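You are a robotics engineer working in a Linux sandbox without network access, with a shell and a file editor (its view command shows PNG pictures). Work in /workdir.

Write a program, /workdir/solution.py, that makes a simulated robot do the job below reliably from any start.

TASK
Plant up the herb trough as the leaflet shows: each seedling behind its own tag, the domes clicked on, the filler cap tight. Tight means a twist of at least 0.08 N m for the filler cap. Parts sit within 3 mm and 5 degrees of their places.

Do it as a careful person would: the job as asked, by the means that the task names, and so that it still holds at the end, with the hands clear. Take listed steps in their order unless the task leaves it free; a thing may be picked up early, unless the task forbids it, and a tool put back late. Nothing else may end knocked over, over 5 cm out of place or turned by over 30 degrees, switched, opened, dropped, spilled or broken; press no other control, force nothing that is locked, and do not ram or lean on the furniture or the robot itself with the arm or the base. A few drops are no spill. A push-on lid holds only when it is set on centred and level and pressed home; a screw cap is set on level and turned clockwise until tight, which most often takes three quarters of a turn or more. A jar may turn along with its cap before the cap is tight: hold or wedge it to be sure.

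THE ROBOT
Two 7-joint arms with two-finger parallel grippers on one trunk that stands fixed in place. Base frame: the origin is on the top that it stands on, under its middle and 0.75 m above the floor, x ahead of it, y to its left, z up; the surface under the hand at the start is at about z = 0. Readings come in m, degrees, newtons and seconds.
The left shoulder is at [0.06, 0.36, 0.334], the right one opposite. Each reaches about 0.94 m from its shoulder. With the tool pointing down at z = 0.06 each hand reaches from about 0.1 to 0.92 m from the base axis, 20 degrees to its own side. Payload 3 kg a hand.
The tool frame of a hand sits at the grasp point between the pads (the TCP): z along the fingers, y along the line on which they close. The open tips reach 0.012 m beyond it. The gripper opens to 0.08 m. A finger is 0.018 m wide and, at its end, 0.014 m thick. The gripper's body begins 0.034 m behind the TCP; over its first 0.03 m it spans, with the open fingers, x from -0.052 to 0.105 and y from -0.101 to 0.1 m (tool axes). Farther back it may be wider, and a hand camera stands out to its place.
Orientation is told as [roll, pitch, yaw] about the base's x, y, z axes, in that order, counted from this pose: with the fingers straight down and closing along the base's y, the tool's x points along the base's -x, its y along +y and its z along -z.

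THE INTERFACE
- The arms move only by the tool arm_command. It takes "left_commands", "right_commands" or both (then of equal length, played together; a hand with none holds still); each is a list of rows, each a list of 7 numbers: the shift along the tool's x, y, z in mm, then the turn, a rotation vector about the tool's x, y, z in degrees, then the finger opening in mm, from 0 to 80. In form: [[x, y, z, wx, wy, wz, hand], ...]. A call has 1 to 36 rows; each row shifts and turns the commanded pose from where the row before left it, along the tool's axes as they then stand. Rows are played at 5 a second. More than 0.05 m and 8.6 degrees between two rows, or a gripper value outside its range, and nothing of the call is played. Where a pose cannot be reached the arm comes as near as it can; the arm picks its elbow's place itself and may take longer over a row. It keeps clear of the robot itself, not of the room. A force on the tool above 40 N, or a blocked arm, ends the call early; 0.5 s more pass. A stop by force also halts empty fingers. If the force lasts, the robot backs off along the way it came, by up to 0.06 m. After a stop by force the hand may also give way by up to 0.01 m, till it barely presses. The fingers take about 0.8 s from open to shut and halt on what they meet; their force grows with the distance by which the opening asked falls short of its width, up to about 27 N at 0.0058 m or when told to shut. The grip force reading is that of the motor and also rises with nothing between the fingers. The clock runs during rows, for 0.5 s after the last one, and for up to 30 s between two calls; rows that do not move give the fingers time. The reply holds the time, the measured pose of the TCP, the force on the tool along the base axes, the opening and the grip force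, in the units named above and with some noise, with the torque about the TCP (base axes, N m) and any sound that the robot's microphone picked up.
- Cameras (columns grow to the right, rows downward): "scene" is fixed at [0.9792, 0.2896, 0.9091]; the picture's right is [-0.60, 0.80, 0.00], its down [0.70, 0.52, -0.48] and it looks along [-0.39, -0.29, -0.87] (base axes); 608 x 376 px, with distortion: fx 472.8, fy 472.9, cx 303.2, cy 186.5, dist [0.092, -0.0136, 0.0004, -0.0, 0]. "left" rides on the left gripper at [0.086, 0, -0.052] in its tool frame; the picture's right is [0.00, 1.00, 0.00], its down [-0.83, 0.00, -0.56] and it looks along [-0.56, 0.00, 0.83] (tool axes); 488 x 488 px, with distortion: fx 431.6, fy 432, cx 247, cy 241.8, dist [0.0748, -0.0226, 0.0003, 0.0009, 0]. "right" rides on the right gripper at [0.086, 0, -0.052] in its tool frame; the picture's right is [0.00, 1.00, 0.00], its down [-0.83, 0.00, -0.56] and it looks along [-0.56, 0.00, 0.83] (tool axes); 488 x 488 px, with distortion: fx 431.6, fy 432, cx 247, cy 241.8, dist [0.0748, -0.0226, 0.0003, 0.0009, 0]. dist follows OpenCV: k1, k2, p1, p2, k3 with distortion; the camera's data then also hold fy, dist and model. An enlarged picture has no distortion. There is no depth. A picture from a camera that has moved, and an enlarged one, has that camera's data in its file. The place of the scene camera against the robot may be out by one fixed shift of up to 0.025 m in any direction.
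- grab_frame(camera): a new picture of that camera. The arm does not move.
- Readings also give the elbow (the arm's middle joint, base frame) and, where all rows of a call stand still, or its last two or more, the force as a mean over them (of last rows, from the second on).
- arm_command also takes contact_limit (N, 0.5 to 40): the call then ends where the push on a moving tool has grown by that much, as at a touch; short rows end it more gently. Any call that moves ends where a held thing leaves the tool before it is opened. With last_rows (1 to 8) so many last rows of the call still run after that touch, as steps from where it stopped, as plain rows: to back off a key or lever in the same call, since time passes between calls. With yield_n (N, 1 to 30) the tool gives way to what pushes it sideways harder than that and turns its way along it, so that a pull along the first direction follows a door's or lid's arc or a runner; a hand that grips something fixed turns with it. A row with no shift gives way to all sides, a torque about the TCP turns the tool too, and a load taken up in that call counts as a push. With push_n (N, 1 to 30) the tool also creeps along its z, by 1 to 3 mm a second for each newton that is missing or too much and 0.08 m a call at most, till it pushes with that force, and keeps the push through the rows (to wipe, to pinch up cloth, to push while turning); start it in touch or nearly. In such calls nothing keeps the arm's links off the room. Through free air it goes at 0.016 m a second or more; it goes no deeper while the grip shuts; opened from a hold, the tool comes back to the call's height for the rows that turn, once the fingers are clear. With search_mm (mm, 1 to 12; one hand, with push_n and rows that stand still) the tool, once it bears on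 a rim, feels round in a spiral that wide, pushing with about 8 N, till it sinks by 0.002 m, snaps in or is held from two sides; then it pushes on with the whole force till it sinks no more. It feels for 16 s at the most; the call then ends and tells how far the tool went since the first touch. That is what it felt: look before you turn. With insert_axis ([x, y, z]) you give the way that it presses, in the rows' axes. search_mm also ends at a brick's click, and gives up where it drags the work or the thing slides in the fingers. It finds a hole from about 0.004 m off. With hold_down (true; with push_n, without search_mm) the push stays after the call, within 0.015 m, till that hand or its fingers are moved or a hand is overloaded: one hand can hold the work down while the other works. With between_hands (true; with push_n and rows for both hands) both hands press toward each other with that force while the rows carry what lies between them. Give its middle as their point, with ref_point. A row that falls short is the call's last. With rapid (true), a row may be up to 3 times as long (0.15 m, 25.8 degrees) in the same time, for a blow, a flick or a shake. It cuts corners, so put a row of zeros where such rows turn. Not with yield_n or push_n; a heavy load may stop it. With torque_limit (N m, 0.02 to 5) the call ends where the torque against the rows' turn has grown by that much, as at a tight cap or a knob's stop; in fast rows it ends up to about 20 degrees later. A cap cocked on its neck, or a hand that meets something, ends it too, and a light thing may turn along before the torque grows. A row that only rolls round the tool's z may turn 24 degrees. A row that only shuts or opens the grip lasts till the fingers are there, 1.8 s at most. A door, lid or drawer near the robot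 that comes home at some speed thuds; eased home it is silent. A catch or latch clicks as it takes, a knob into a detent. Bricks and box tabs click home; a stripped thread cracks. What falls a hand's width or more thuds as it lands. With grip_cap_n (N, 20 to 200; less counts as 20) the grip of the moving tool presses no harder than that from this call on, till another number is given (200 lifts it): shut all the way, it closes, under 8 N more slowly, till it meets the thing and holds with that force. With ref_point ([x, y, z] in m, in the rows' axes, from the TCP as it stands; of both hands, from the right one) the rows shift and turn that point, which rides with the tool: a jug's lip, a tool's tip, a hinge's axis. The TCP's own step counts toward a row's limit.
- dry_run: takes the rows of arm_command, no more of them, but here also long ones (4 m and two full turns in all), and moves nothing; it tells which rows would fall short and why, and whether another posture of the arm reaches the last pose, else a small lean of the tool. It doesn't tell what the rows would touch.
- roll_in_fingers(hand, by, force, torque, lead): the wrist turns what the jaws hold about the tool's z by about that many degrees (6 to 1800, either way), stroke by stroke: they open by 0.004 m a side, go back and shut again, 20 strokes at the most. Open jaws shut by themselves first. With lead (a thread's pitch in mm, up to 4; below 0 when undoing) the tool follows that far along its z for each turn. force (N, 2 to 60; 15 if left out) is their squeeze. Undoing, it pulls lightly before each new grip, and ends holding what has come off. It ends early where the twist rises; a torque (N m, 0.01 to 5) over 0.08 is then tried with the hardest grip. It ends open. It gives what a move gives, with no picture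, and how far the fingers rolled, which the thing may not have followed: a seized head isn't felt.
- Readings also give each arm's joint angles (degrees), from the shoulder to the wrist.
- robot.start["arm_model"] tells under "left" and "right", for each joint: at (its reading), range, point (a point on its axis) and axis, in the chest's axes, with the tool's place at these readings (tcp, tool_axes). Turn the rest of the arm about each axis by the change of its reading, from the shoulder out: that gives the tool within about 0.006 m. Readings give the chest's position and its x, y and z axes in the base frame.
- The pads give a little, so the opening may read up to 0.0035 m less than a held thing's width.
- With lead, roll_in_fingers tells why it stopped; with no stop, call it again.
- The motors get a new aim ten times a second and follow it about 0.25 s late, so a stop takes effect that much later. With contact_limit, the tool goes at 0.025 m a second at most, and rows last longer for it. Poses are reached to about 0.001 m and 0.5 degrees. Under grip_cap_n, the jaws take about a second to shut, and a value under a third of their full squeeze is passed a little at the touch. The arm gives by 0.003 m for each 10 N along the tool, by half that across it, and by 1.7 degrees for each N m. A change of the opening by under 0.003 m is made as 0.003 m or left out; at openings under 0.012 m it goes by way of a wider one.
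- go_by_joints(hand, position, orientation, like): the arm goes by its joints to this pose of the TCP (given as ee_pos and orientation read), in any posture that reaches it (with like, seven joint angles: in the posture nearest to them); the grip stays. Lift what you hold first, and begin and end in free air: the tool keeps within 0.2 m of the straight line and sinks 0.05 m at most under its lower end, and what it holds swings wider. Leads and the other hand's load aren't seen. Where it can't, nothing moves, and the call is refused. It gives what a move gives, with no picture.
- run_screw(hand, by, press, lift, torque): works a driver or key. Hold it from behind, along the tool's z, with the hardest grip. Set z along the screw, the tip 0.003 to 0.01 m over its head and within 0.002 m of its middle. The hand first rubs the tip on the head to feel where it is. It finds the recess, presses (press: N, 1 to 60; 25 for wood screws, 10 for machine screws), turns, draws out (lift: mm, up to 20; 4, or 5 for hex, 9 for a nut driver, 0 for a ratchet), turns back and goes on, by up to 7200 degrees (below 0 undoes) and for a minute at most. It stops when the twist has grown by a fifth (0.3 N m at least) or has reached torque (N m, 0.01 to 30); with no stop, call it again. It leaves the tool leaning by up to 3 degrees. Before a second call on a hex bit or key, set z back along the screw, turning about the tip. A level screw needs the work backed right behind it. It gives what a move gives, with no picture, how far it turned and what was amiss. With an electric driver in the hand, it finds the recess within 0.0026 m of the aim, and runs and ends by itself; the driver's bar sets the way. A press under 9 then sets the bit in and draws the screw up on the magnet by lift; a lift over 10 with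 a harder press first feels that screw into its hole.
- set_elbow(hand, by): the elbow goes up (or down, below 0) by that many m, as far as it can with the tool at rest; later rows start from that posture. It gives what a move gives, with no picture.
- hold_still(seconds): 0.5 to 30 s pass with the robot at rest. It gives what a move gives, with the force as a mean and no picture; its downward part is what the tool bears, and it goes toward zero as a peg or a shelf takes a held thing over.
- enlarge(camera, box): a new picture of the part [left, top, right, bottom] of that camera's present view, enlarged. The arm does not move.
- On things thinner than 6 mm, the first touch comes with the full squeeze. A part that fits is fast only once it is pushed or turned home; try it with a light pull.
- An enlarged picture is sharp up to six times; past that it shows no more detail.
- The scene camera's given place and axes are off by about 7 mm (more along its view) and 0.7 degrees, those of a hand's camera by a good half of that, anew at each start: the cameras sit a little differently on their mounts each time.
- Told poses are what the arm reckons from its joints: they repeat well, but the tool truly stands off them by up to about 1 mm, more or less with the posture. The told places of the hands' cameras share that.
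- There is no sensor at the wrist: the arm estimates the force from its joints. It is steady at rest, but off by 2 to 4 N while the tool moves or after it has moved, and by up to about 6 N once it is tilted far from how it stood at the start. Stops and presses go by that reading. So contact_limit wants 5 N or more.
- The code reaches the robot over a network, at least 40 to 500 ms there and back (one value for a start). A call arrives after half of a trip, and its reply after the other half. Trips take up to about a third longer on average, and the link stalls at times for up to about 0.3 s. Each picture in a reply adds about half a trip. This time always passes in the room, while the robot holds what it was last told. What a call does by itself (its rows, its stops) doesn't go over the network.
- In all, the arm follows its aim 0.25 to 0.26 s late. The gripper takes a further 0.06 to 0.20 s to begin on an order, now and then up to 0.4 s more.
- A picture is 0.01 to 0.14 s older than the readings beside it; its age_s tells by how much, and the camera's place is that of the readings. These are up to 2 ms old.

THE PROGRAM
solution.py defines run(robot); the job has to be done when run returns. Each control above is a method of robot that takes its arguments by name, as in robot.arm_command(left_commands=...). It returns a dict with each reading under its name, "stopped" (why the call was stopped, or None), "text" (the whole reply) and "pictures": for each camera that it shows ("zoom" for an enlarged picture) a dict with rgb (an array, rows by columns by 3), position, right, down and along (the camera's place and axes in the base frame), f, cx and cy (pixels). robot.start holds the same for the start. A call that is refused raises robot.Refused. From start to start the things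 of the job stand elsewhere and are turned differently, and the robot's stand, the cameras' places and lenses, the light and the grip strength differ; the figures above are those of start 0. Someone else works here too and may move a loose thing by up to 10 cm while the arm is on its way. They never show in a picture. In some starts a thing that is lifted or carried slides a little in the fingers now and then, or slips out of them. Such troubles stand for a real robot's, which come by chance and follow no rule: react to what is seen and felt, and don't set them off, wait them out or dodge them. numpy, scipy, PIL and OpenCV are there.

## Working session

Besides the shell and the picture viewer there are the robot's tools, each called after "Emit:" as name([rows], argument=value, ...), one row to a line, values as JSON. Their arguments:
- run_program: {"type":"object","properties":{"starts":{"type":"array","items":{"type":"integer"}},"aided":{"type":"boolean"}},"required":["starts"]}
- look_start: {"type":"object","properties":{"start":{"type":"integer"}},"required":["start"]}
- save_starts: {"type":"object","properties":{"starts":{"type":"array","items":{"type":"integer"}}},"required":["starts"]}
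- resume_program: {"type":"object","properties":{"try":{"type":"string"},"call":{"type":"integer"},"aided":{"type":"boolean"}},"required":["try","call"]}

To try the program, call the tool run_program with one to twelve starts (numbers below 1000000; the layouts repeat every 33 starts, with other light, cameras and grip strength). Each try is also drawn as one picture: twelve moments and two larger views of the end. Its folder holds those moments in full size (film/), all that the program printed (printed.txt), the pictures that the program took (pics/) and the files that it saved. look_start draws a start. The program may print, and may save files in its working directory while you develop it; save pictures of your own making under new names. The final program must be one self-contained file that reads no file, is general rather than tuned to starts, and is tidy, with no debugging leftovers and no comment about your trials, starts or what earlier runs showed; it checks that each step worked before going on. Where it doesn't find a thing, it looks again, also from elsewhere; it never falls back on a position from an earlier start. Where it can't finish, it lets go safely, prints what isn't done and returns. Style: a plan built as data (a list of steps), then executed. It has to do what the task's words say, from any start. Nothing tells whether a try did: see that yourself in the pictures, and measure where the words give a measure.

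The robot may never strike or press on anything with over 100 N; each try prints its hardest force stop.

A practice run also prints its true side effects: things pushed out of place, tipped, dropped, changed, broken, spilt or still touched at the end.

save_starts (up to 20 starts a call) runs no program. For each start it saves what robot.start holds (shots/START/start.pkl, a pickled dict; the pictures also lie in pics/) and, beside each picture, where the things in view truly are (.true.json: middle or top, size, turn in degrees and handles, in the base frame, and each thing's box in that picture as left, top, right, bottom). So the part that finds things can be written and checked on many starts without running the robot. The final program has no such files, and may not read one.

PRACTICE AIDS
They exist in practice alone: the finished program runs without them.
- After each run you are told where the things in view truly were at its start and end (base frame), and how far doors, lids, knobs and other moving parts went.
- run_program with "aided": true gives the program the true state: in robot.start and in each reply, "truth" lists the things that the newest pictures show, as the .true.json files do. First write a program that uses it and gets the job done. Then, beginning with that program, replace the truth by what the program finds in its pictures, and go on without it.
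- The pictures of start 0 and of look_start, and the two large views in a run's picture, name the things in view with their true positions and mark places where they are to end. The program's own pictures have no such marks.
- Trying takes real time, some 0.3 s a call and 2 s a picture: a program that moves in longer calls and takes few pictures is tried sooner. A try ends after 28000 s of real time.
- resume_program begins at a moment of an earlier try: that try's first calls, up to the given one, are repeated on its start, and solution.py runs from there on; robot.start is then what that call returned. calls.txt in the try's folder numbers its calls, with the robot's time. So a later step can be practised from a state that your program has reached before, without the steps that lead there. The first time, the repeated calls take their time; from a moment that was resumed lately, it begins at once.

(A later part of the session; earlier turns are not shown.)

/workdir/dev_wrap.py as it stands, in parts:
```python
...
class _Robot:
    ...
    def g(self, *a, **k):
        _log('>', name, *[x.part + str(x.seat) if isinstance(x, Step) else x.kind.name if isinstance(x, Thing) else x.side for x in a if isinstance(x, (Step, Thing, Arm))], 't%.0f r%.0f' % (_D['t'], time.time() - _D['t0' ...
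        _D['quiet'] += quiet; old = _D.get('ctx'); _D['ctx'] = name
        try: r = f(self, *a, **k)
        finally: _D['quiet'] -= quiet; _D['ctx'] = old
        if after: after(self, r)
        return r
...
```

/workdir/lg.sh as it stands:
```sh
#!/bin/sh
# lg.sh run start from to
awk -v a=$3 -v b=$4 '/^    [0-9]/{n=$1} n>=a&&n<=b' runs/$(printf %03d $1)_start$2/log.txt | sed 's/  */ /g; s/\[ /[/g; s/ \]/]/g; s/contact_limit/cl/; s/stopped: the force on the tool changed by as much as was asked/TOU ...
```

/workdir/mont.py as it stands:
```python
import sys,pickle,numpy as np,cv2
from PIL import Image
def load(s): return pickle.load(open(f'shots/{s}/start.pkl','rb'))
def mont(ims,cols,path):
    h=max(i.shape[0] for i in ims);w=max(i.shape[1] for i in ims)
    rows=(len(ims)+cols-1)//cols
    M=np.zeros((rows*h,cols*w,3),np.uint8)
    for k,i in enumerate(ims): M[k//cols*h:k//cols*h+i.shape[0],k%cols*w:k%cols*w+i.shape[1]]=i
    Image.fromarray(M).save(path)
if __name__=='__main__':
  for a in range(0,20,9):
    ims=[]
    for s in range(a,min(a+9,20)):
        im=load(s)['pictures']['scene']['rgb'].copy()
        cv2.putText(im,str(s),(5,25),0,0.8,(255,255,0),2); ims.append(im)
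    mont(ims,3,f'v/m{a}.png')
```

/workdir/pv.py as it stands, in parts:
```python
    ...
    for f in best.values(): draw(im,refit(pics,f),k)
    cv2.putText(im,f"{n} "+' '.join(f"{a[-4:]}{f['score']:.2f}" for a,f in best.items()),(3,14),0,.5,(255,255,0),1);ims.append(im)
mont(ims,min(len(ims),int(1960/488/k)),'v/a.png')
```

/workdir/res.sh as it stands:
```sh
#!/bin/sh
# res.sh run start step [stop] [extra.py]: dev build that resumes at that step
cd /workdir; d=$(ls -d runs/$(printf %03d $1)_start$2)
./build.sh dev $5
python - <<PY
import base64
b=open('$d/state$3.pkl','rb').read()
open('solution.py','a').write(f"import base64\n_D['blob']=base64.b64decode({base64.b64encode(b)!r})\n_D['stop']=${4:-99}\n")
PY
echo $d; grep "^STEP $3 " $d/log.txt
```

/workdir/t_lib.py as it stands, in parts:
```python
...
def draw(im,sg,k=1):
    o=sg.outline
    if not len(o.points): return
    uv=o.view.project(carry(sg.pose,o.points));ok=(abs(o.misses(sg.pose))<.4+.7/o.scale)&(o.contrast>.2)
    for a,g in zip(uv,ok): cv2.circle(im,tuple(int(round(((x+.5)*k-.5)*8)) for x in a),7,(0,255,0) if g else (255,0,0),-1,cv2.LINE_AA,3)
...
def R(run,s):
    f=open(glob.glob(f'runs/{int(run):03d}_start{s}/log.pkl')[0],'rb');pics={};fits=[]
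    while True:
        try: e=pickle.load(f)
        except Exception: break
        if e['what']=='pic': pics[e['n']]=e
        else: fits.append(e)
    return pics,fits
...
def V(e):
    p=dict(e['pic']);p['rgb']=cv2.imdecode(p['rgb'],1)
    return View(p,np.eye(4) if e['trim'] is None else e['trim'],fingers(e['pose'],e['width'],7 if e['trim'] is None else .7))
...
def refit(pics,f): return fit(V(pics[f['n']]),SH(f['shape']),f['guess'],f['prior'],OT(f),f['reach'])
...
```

View /workdir/v/a.png

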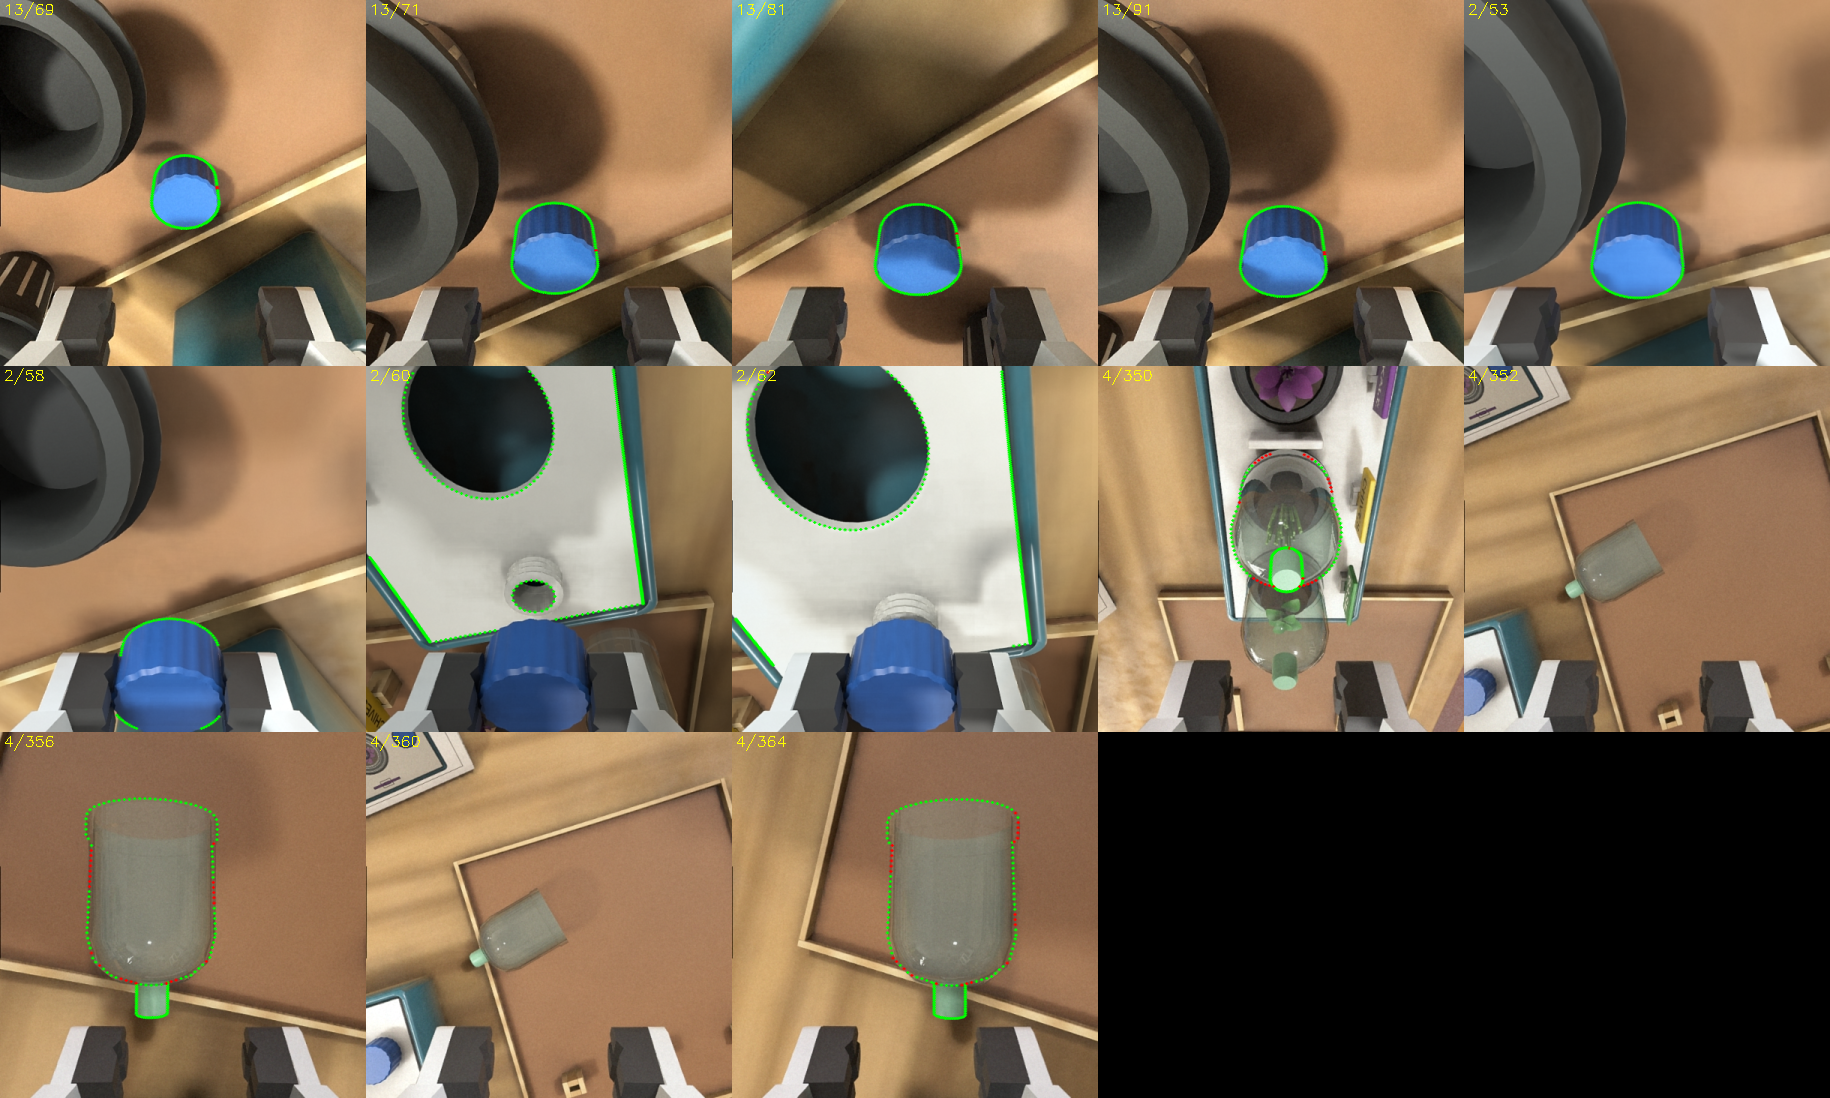

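```bash
cd /workdir && sed -i "s/_start{s}\*\/log.pkl/_start{s}\/log.pkl/" t_lib.py && sed -i 's/_start$2\* | head -1/_start$2/' res.sh; ./lg.sh 22 4 353 374 170 | awk '!/^ fit/||!s[$2$3]++' | grep -v "^>\|dry" | cut -c1-130; cat > mv.py <<'EOF'
"""mv.py run start:a-b start:n,n ..."""
from t_lib import *
import sys,os
ims=[];k=float(os.environ.get('K',.75))
for a in sys.argv[2:]:
    s,ns=a.split(':');pics,fits=R(sys.argv[1],s)
    ns=[n for part in ns.split(',') for n in pics if int(part.split('-')[0])<=n<=int(part.split('-')[-1])]
    for n in ns:
        im=cv2.resize(V(pics[n]).picture['rgb'],None,fx=k,fy=k,interpolation=cv2.INTER_AREA);best={}
        for f in fits:
            if f['n']==n and f['score']>=best.get(f['shape'],f)['score']: best[f['shape']]=f
        for f in best.values(): draw(im,refit(pics,f),k)
        cv2.putText(im,f"{s}/{n} "+' '.join(f"{a[-4:]}{f['score']:.2f}" for a,f in best.items()),(3,14),0,.5,(255,255,0),1);ims.append(im)
mont(ims,min(len(ims),int(1960/488/k)),'v/a.png')
EOF
python mv.py 22 2:46-67 0:146-154
```

```text
 355 l 23 [465.6 144.7 89.8] [18.2 34.8 -67.9] F [0.1 0.1 -0.6] w34.5 g0.1 
 fit 356 dome 0.88 1.00 n165 [448.1 228. 35.8] y-63.1 l[88.9 18.7] d [-0.4 0.2 2.4] ERR [-0.4 0.4 1.2] ty11 tt90
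 357 l 8 {'cl': 8} [465.5 144.7 60.9] [18.5 35.3 -67.8] F [0. 1. 2.] w34.5 g0.0 stopped in row 8 (left hand): the force on the too
PRINT dome: the hand met something on its way to the dome
 358 l 3 [465. 144.2 110.3] [18.5 35.4 -67.7] F [0.9 -0.5 -0.1] w34.5 g0.0 
 359 l 23 [487.6 213.4 240.] [-0.1 33.9 -19.1] F [2.8 -0.7 0.7] w34.5 g0.1 
 363 l 21 [465.7 144.5 89.8] [-18.3 34.7 -88.6] F [1.9 -0.4 0.2] w34.5 g0.0 
 fit 364 dome 0.86 1.00 n165 [448.3 228.5 35.] y-93.2 l[88.3 18.3] d [0.2 0.5 1.8] ERR [-0.3 0.9 0.9] ty11 tt90
 365 l 8 {'cl': 8} [466.2 144.2 65.1] [-18.1 34.5 -88.5] F [2.3 -0.4 1.2] w34.5 g0.1 stopped in row 8 (left hand): the force on th
PRINT dome: the hand met something on its way to the dome
 366 l 3 [466.3 144.9 115.1] [-18. 34.5 -88.] F [1.9 -1.8 -0.2] w34.5 g0.1 
 367 l 21 [489. 213.8 240.5] [-0.3 34.2 -19.] F [2.8 0.4 -0.3] w34.5 g0.1 
 371 l 23 [464.4 145.3 91.8] [17.6 32.9 -68.7] F [0.1 -0.9 0.7] w34.5 g0.0 
 fit 372 dome 0.90 1.00 n164 [447.9 228.3 35.7] y-63.2 l[88.9 18.6] d [-0.7 -0. 3.] ERR [-0.7 0.7 1.1] ty11 tt90
 373 l 9 {'cl': 8} [465.3 145.1 61.1] [18.8 35.4 -67.5] F [0.6 0.9 1.8] w34.5 g0.1 stopped in row 9 (left hand): the force on the 
PRINT dome: the hand met something on its way to the dome
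 374 l 3 [465.4 144.5 111.7] [18.9 35.6 -67.4] F [1. 0.1 -0.2] w34.5 g0.1 
```

View /workdir/v/a.png

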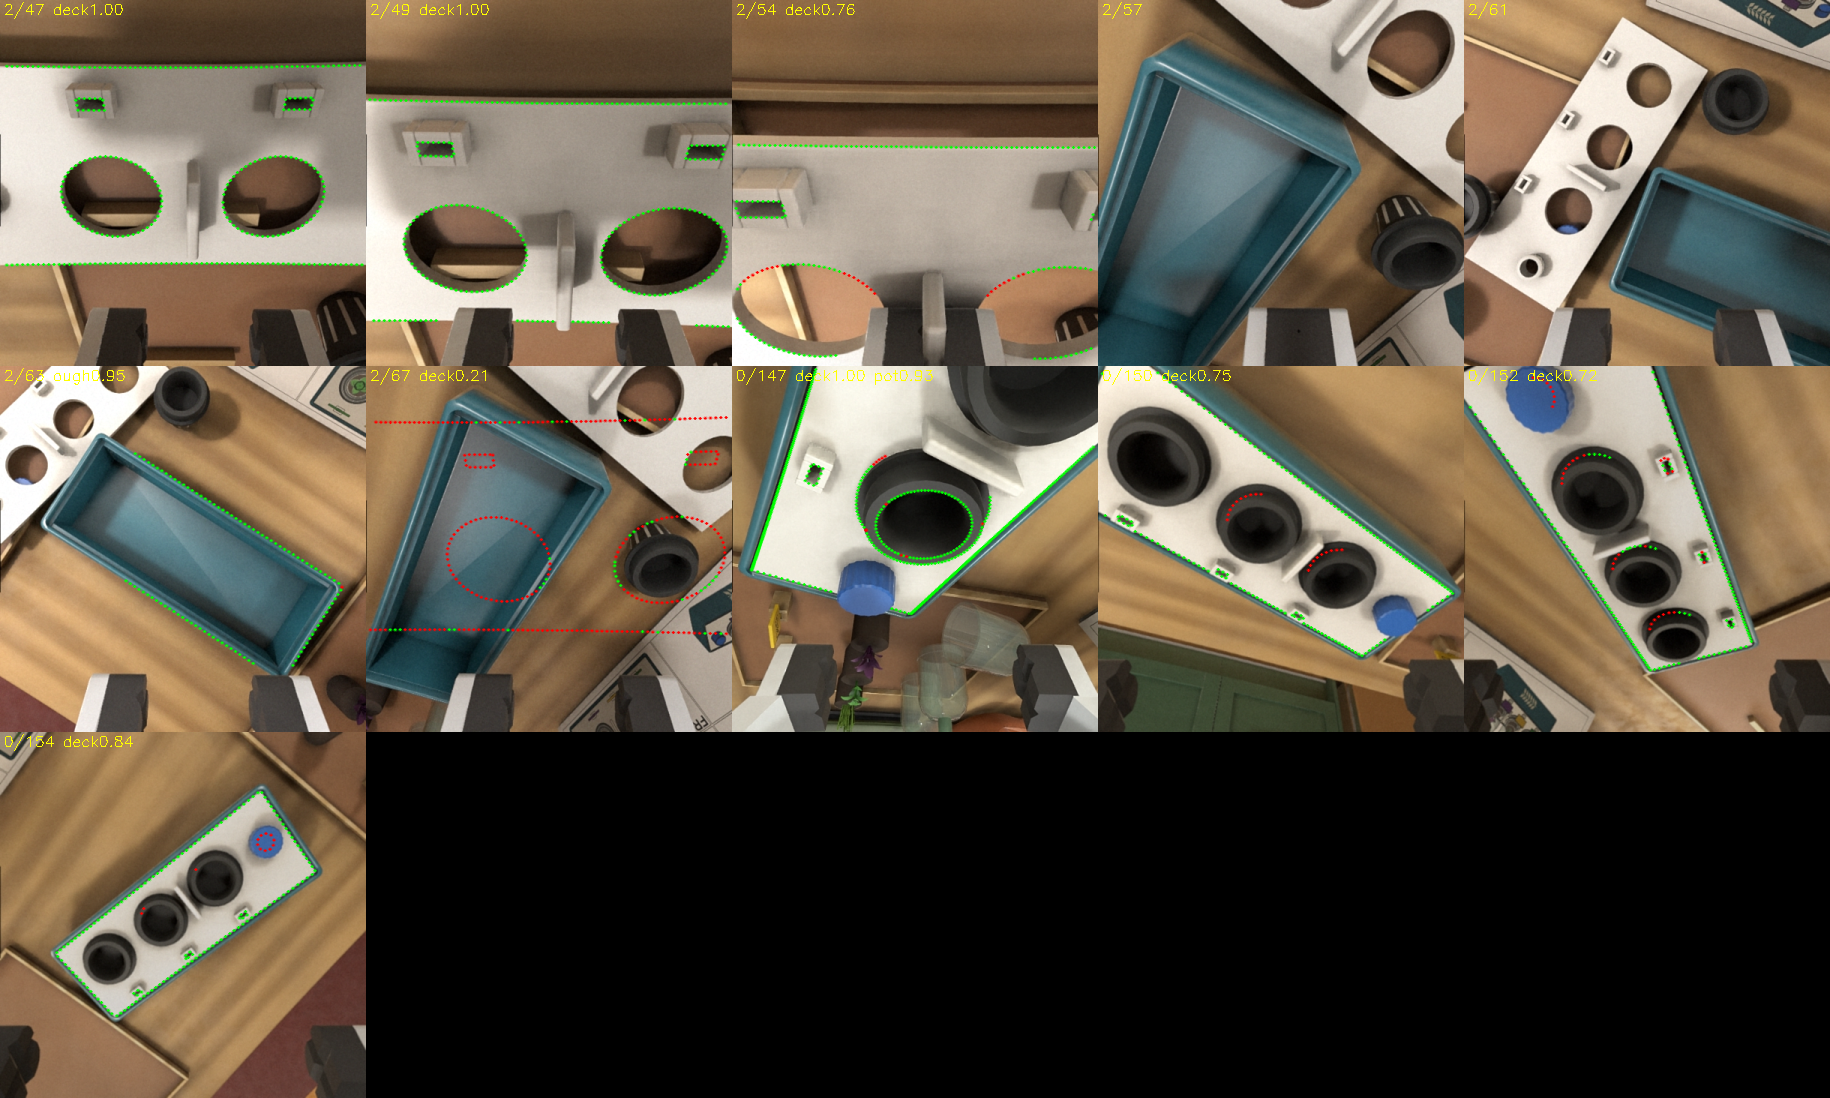

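```bash
cd /workdir && cat > l2.sh <<'EOF'
#!/bin/sh
./lg.sh $1 $2 $3 $4 400 | awk '!/^ fit/||!s[$2$3]++' | grep -v "^>\|dry\|held" | sed 's/stopped in row \([0-9]*\) ([a-z]* hand): the force on the tool changed by as much as was asked/TOUCH\1/; s/; the commanded pose is now the measured one//; s/ g[0-9.]* / /' | cut -c1-${5:-150}
EOF
chmod +x l2.sh; ./l2.sh 22 22 380 389; echo; ./l2.sh 22 4 252 256 330;  K=1 python mv.py 22 22:374-383
```

```text
 380 r 3 [519.2 -175.5 207.2] [0.6 0.1 75.9] F [0.8 -1.2 -0.4] w12.9 stops so far: 1
 fit 381 dome 0.85 0.59 n119 [518.5 -175.9 123.1] y76.0 l[0.1 0.2] d [0. -0.1 0.1] ERR [-0.4 -1. 0.6] ty-134 tt0
 fit 381 deck 0.94 0.22 n77 [525.7 -155.5 61.5] y91.3 l[0. 0.3] d [0.2 0.2 0.1] ERR [-0.2 0.5 1.5] ty91 tt0
 fit 381 pot 1.00 0.47 n95 [517.6 -175.8 22.8] y91.3 l[0.1 0.4] d [0. -0.1 -0.] ERR [-0.2 0.1 1.3] ty59 tt0
 382 r 11 {'cl': 7} [518.7 -175.9 162.9] [0.6 0.2 77.] F [0.5 -1.5 -0.3] w12.9 stops so far: 1
 383 r 20 {'cl': 20} [519.8 -173.4 149.4] [0.6 0.2 76.4] F [-3. -3.4 8.9] w12.9 stops so far: 1
 384 r 3 [520.2 -173.3 149.2] [0.6 0.1 76.5] F [-3.5 -2.8 12.9] w12.9 stops so far: 1
 385 r 3 [520.3 -173.1 148.9] [0.4 0. 76.5] F [-2.7 -3.1 17.4] w12.9 stops so far: 1
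 386 r 3 [520.4 -173.3 148.9] [0.4 -0.1 76.5] F [-4.3 -3.2 22.3] w12.9 stops so far: 1
 387 r 3 [520.5 -173.2 148.4] [0.3 -0.1 76.5] F [-5. -4.1 26.3] w12.9 stops so far: 1
 388 r 3 [520.8 -172.8 147.1] [0.3 -0.2 76.5] F [-5.3 -5.2 28.7] w12.9 stops so far: 1
 389 r 5 [519.8 -172.9 147.6] [0.4 0. 76.5] F [0. -2.8 8.2] w12.9 stops so far: 1
PRINT dome: the dome did not snap on

 252 l 3 [551.7 -66.3 109.5] [-0.2 9.1 -91.7] F [1.6 -0.7 2.] w2.3 
 fit 253 chive tag 1.00 0.49 n42 [551.5 -66.2 73.5] y88.3 l[-0.1 0.4] d [-0. 0. 0.] ERR [-0.4 -2.1 -0.5] ty88 tt10
 fit 253 deck 1.00 0.11 n80 [514. -44.9 60.8] y88.3 l[-0.1 0.1] d [-0.2 -0. -0.] ERR [-0. 0.1 0.8] ty88 tt0
 254 l 14 {'cl': 6} [551.9 -66.2 104.9] [-0.2 9.1 -91.7] F [1.5 -0.9 2.1] w2.3 TOUCH10; the commanded pose now lies on the row's line, as far along as the tool got
 256 l 12 {'cl': 14} [553.1 -60.2 96.8] [-0.3 9.3 -91.3] F [0.4 -0.4 1.3] w2.3 TOUCH6; the commanded pose now lies on the row's line, as far along as the tool got
PRINT chive tag: the chive tag did not go down into its seat
```

View /workdir/v/a.png

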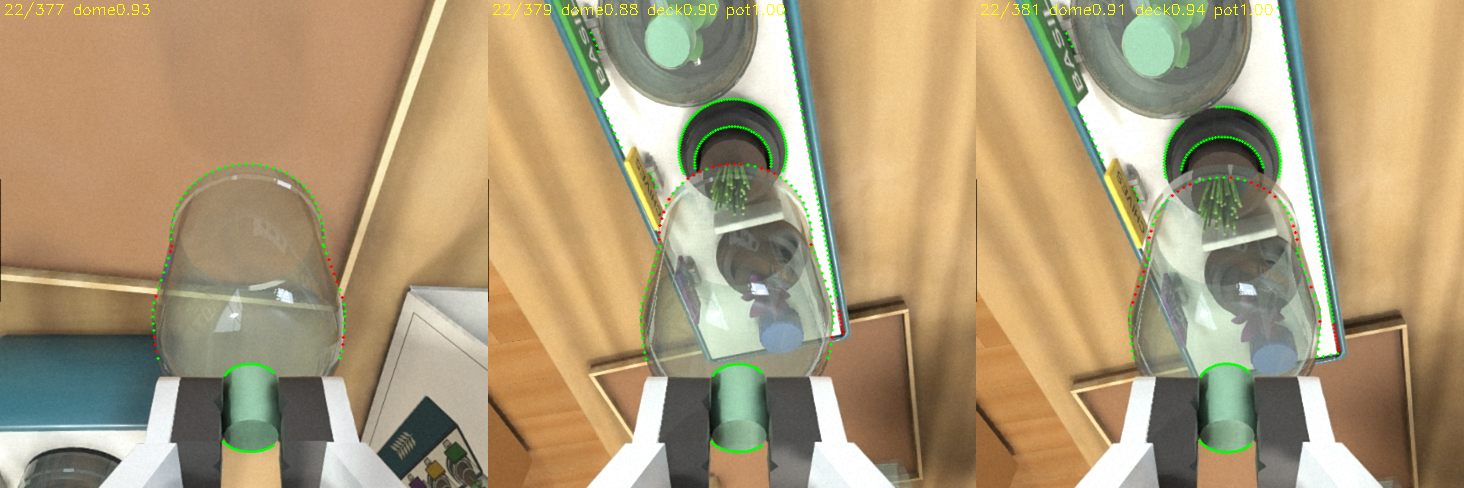

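```bash
cd /workdir && cat src/a_head.py src/b_shapes.py
```

```text
"""Plants up the herb trough: deck, filler cap, pots, seedlings, tags, domes.

Lengths are in mm, angles in degrees, poses are 4 x 4 matrices in the base frame.
Things are found by colour and located by fitting their edges in the hand cameras' pictures.
"""
import itertools
from contextlib import suppress
from dataclasses import dataclass, field
from functools import cached_property

import cv2
import numpy as np
from scipy.ndimage import gaussian_filter1d
from scipy.spatial import ConvexHull
from scipy.spatial.transform import Rotation


class Trouble(Exception):
    """A step did not go as it should."""


class Stuck(Trouble):
    """A part did not go into its seat, and is still held."""


# ---------------------------------------------------------------- geometry

inv = np.linalg.inv
norm = np.linalg.norm
DOWN = np.diag([-1.0, 1.0, -1.0, 1.0])


def shift(x=0.0, y=0.0, z=0.0):
    pose = np.eye(4)
    pose[:3, 3] = x, y, z
    return pose


def turn(x=0.0, y=0.0, z=0.0):
    pose = np.eye(4)
    pose[:3, :3] = cv2.Rodrigues(np.radians([float(x), float(y), float(z)]))[0]
    return pose


def turn_of(pose):
    return Rotation.from_matrix(pose[:3, :3]).as_rotvec(degrees=True)


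def carry(pose, points):
    return np.asarray(points, float) @ pose[:3, :3].T + pose[:3, 3]


def nudged(pose, step):
    """The pose shifted by step[:3] and turned about its own origin by step[3:]."""
    result = turn(*step[3:]) @ pose
    result[:3, 3] = pose[:3, 3] + step[:3]
    return result


def at_height(pose, z):
    return shift(z=z - pose[2, 3]) @ pose


def wrapped(angle):
    return (angle + 180.0) % 360.0 - 180.0


def heading(vector):
    return float(np.degrees(np.arctan2(vector[1], vector[0])))


def tilt_of(pose):
    return float(np.degrees(np.arccos(np.clip(pose[2, 2], -1, 1))))


def lean_and_yaw(pose):
    """Splits an orientation into a yaw and the lean (a rotation vector) that follows it."""
    axis = np.array([-pose[1, 2], pose[0, 2] + 1e-12, 0.0])
    lean = axis / norm(axis) * tilt_of(pose)
    return lean, heading((turn(*-lean) @ pose)[:, 0])


def yaw_of(pose):
    return lean_and_yaw(pose)[1]


def upright(pose):
    return shift(*pose[:3, 3]) @ turn(z=yaw_of(pose))


def apart(a, b):
    """Distance between two poses as seen from above."""
    return float(norm(a[:2, 3] - b[:2, 3]))


def ring(radius, z, x=0.0, y=0.0, count=36):
    angles = np.linspace(0, 2 * np.pi, count, endpoint=False)
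    return np.c_[x + radius * np.cos(angles), y + radius * np.sin(angles), np.full(count, z)]


def lathe(*profile, x=0.0, y=0.0):
    return np.vstack([ring(radius, z, x, y, 48) for radius, z in profile])


def box(xs, ys, zs):
    return np.array(list(itertools.product(xs, ys, zs)), float)


def frame(x, y, half_x, half_y, z):
    return np.array([[x - half_x, y - half_y, z], [x + half_x, y - half_y, z],
                     [x + half_x, y + half_y, z], [x - half_x, y + half_y, z]], float)


def span(low, high, step):
    return np.linspace(low, high, int(np.ceil((high - low) / step)) + 1)



# ---------------------------------------------------------------- shapes

def tint(usual, other=None):
    """Weights of log red, green and blue whose sum drops by about 1 across a thing's outline.

    The other weights serve where the thing stands before a quite different background.
    """
    return np.array([usual, other or usual], float)


WHITE = tint((0.6, 0.3, 0.6))
DARK = tint((-0.6, -0.4, -0.2))
PEAT = tint((-1.0, -0.3, 0.0), (3.0, -1.0, -1.7))
TEAL = tint((-1.2, 0.4, 0.8))
BLUE = tint((-1.0, -0.3, 1.3))
GLASS = tint((-6.0, 1.5, 0.7))
MINT = tint((-2.5, 4.0, -1.5), (-1.0, 2.0, 0.0))
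GREEN = tint((-1.5, 2.0, -0.5))
YELLOW = tint((0.0, 2.0, -1.6))
PURPLE = tint((0.0, -2.0, 1.7))


class Solid:
    """A convex piece of a thing; with a tint, its silhouette is looked for in pictures."""

    def __init__(self, points, tint=None):
        hull = ConvexHull(points)
        self.points, self.tint = points[hull.vertices], tint
        self.faces = np.unique(hull.equations.round(4), axis=0)
        self.triangles = points[hull.simplices]

    def entry(self, eye, points, margin):
        """Where each sight line enters, in mm beyond its point; infinite where it misses."""
        lines = points - eye
        rate = lines @ self.faces[:, :3].T + 1e-9
        share = (margin - self.faces[:, :3] @ eye - self.faces[:, 3]) / rate
        enter = np.where(rate < 0, share, 0).max(axis=1)
        leave = np.where(rate > 0, share, np.inf).min(axis=1)
        return np.where(enter < leave, (enter - 1) * norm(lines, axis=1), np.inf)

    def skin(self, spacing):
        """Points spread over the surface."""
        found = []
        for a, b, c in self.triangles:
            shares = span(0, 1, spacing / max(norm(b - a), norm(c - a)))
            u, v = (grid.ravel() for grid in np.meshgrid(shares, shares))
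            found.append((a + np.outer(u, b - a) + np.outer(v, c - a))[u + v < 1.001])
        found = np.vstack(found)
        return found[np.unique((found / spacing).round(), axis=0, return_index=True)[1]]


@dataclass
class Loop:
    """A closed edge, with the tint inside it."""
    points: np.ndarray
    tint: np.ndarray
    wall: float = 0.0  # depth of the wall that drops from it: outside it, or (below 0) inside
    owner: Solid = None


@dataclass(eq=False)
class Shape:
    """The form and look of one kind of thing, about its own origin with z up."""
    solids: list  # the first one bears its paint
    marks: list = field(default_factory=list)  # edges other than silhouettes

    def __post_init__(self):
        self.corners = np.vstack([solid.points for solid in self.solids])
        self.middle = (self.corners.min(axis=0) + self.corners.max(axis=0)) / 2
        self.radius = norm(self.corners - self.middle, axis=1).max()

    @cached_property
    def skin(self):
        return np.vstack([solid.skin(max(3.0, self.radius / 25)) for solid in self.solids])


HOLES = {"basil": -90.0, "chive": -20.0, "red kale": 50.0}
HOLE_Y, SOCKET_Y, NECK_X = 8.0, -38.0, 108.0

TROUGH = Shape([Solid(np.vstack([box((-136, 136), (-52, 52), (0, 62)),
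                                 box((-138, 138), (-52, 52), (2, 60)),
                                 box((-136, 136), (-54, 54), (2, 60))]), TEAL)])
LEAFLET = Shape([Solid(np.vstack([frame(0, 0, 210, 96, 0), frame(0, 0, 210, 2, 265)]), WHITE)])
DECK = Shape(
    [Solid(box((-132, 132), (-48, 48), (-4, 0))), Solid(box((12.5, 17.5), (-12, 28), (0, 18))),
     Solid(lathe((11, 0), (11, 10.2), x=NECK_X, y=HOLE_Y)),
     *(Solid(box((x - 7.5, x + 7.5), (-43, -33), (0, 8))) for x in HOLES.values())],
    [Loop(frame(0, 0, 132, 48, 0), WHITE, 4), Loop(ring(7.85, 10.2, NECK_X, HOLE_Y), -WHITE, -4),
     *(Loop(ring(21.6, 0, x, HOLE_Y), -WHITE, -4) for x in HOLES.values()),
     *(Loop(frame(x, SOCKET_Y, 4.5, 2, 8), -WHITE, -4) for x in HOLES.values())])
CAP = Shape([Solid(lathe((14.6, 0), (14.6, 16)), BLUE)])
POT = Shape([Solid(lathe((28.5, 38.5), (28.5, 42.2)), DARK),
             Solid(lathe((24.8, 42.2), (23.8, 53)), DARK),
             Solid(lathe((16.5, 0), (20.2, 38.5)), DARK)],
            [Loop(ring(19.6, 53), 3 * DARK, -2)])
SEEDLING = Shape([Solid(lathe((6, 37), (13, 50), (12, 63))),
                  Solid(lathe((13.5, 0), (16.5, 6), (16.5, 37)), PEAT)])
PINCHED = Shape([Solid(solid.points * (1, 0.91, 1), solid.tint) for solid in SEEDLING.solids])
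DOME = Shape([Solid(lathe((6.7, 69.7), (6.7, 83)), MINT),
              Solid(lathe((25.5, 8), (27.3, 49), (24.8, 59), (18, 65.5), (6.7, 69.7)), GLASS),
              Solid(lathe((27.3, 0), (27.8, 1), (27.8, 8)), GLASS)])
RACK = Shape([Solid(box((-10, 10), (-8, 8), (-1, 18)))])


def tag_shape(colour, *more):
    faces = (-1.4, 1.4)
    plate = np.vstack([box((-20, 20), faces, (19.3, 37)), box((-19, 19), faces, (18.3, 38))])
    return Shape([Solid(plate, colour), Solid(box((-4, 4), faces, (0, 18.3)), colour), *more])


# A paint is a range of log(red / green), log(blue / green) and lightness against the picture's.
PAINTS = {
    "white": ((-0.14, -0.2, 0.12), (0.13, 0.12, 3)), "paper": ((-0.14, -0.19, -0.4), (0.1, 0.1, 3)),
    "teal": ((-2, -0.2, -3), (-0.12, 0.25, 3)), "blue": ((-2, 0.12, -3), (-0.08, 2, 3)),
    "black": ((-0.12, -0.2, -3), (0.1, 0.1, -0.3)), "mint": ((-0.4, -0.36, 0.15), (0.0, 0.03, 3)),
    "green": ((-2, -3, -3), (-0.3, -0.45, 3)), "olive": ((-0.33, -3, -3), (-0.03, -0.5, 3)),
    "purple": ((0.15, 0.12, -3), (2, 2, 3)), "yellow": ((-0.08, -3, -0.6), (0.36, -0.7, 3)),
    "lime": ((-2, -3, -3), (-0.12, -0.35, 3)),
}


@dataclass(eq=False)
class Kind:
    """What a sort of thing looks like."""
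    name: str
    shape: Shape
    paint: str
    level: float  # height on the thing at which its paint shows
    patch: float = 0.0  # radius of that patch of paint; none for the large oblong things
    standing: Shape = None  # its shape where it stands in a rack


KINDS = {kind.name: kind for kind in [
    Kind("trough", TROUGH, "teal", 62), Kind("deck", DECK, "white", 0),
    Kind("leaflet", LEAFLET, "paper", 0), Kind("filler cap", CAP, "blue", 12, 15),
    Kind("pot", POT, "black", 42, 28), Kind("dome", DOME, "mint", 77, 7),
    *(Kind(f"{herb} seedling", SEEDLING, paint, 52, 12)
      for herb, paint in zip(HOLES, ("green", "olive", "purple"))),
    *(Kind(f"{herb} tag", tag_shape(colour), paint, 32, 12, tag_shape(colour, *RACK.solids))
      for herb, paint, colour in zip(HOLES, ("lime", "yellow", "purple"), (GREEN, YELLOW, PURPLE))),
]}


@dataclass(eq=False)
class Thing:
    kind: Kind
    shape: Shape
    pose: np.ndarray = None  # None while it is not known where the thing is
    state: str = "loose"  # or "held", "seated" or "fixed"
```

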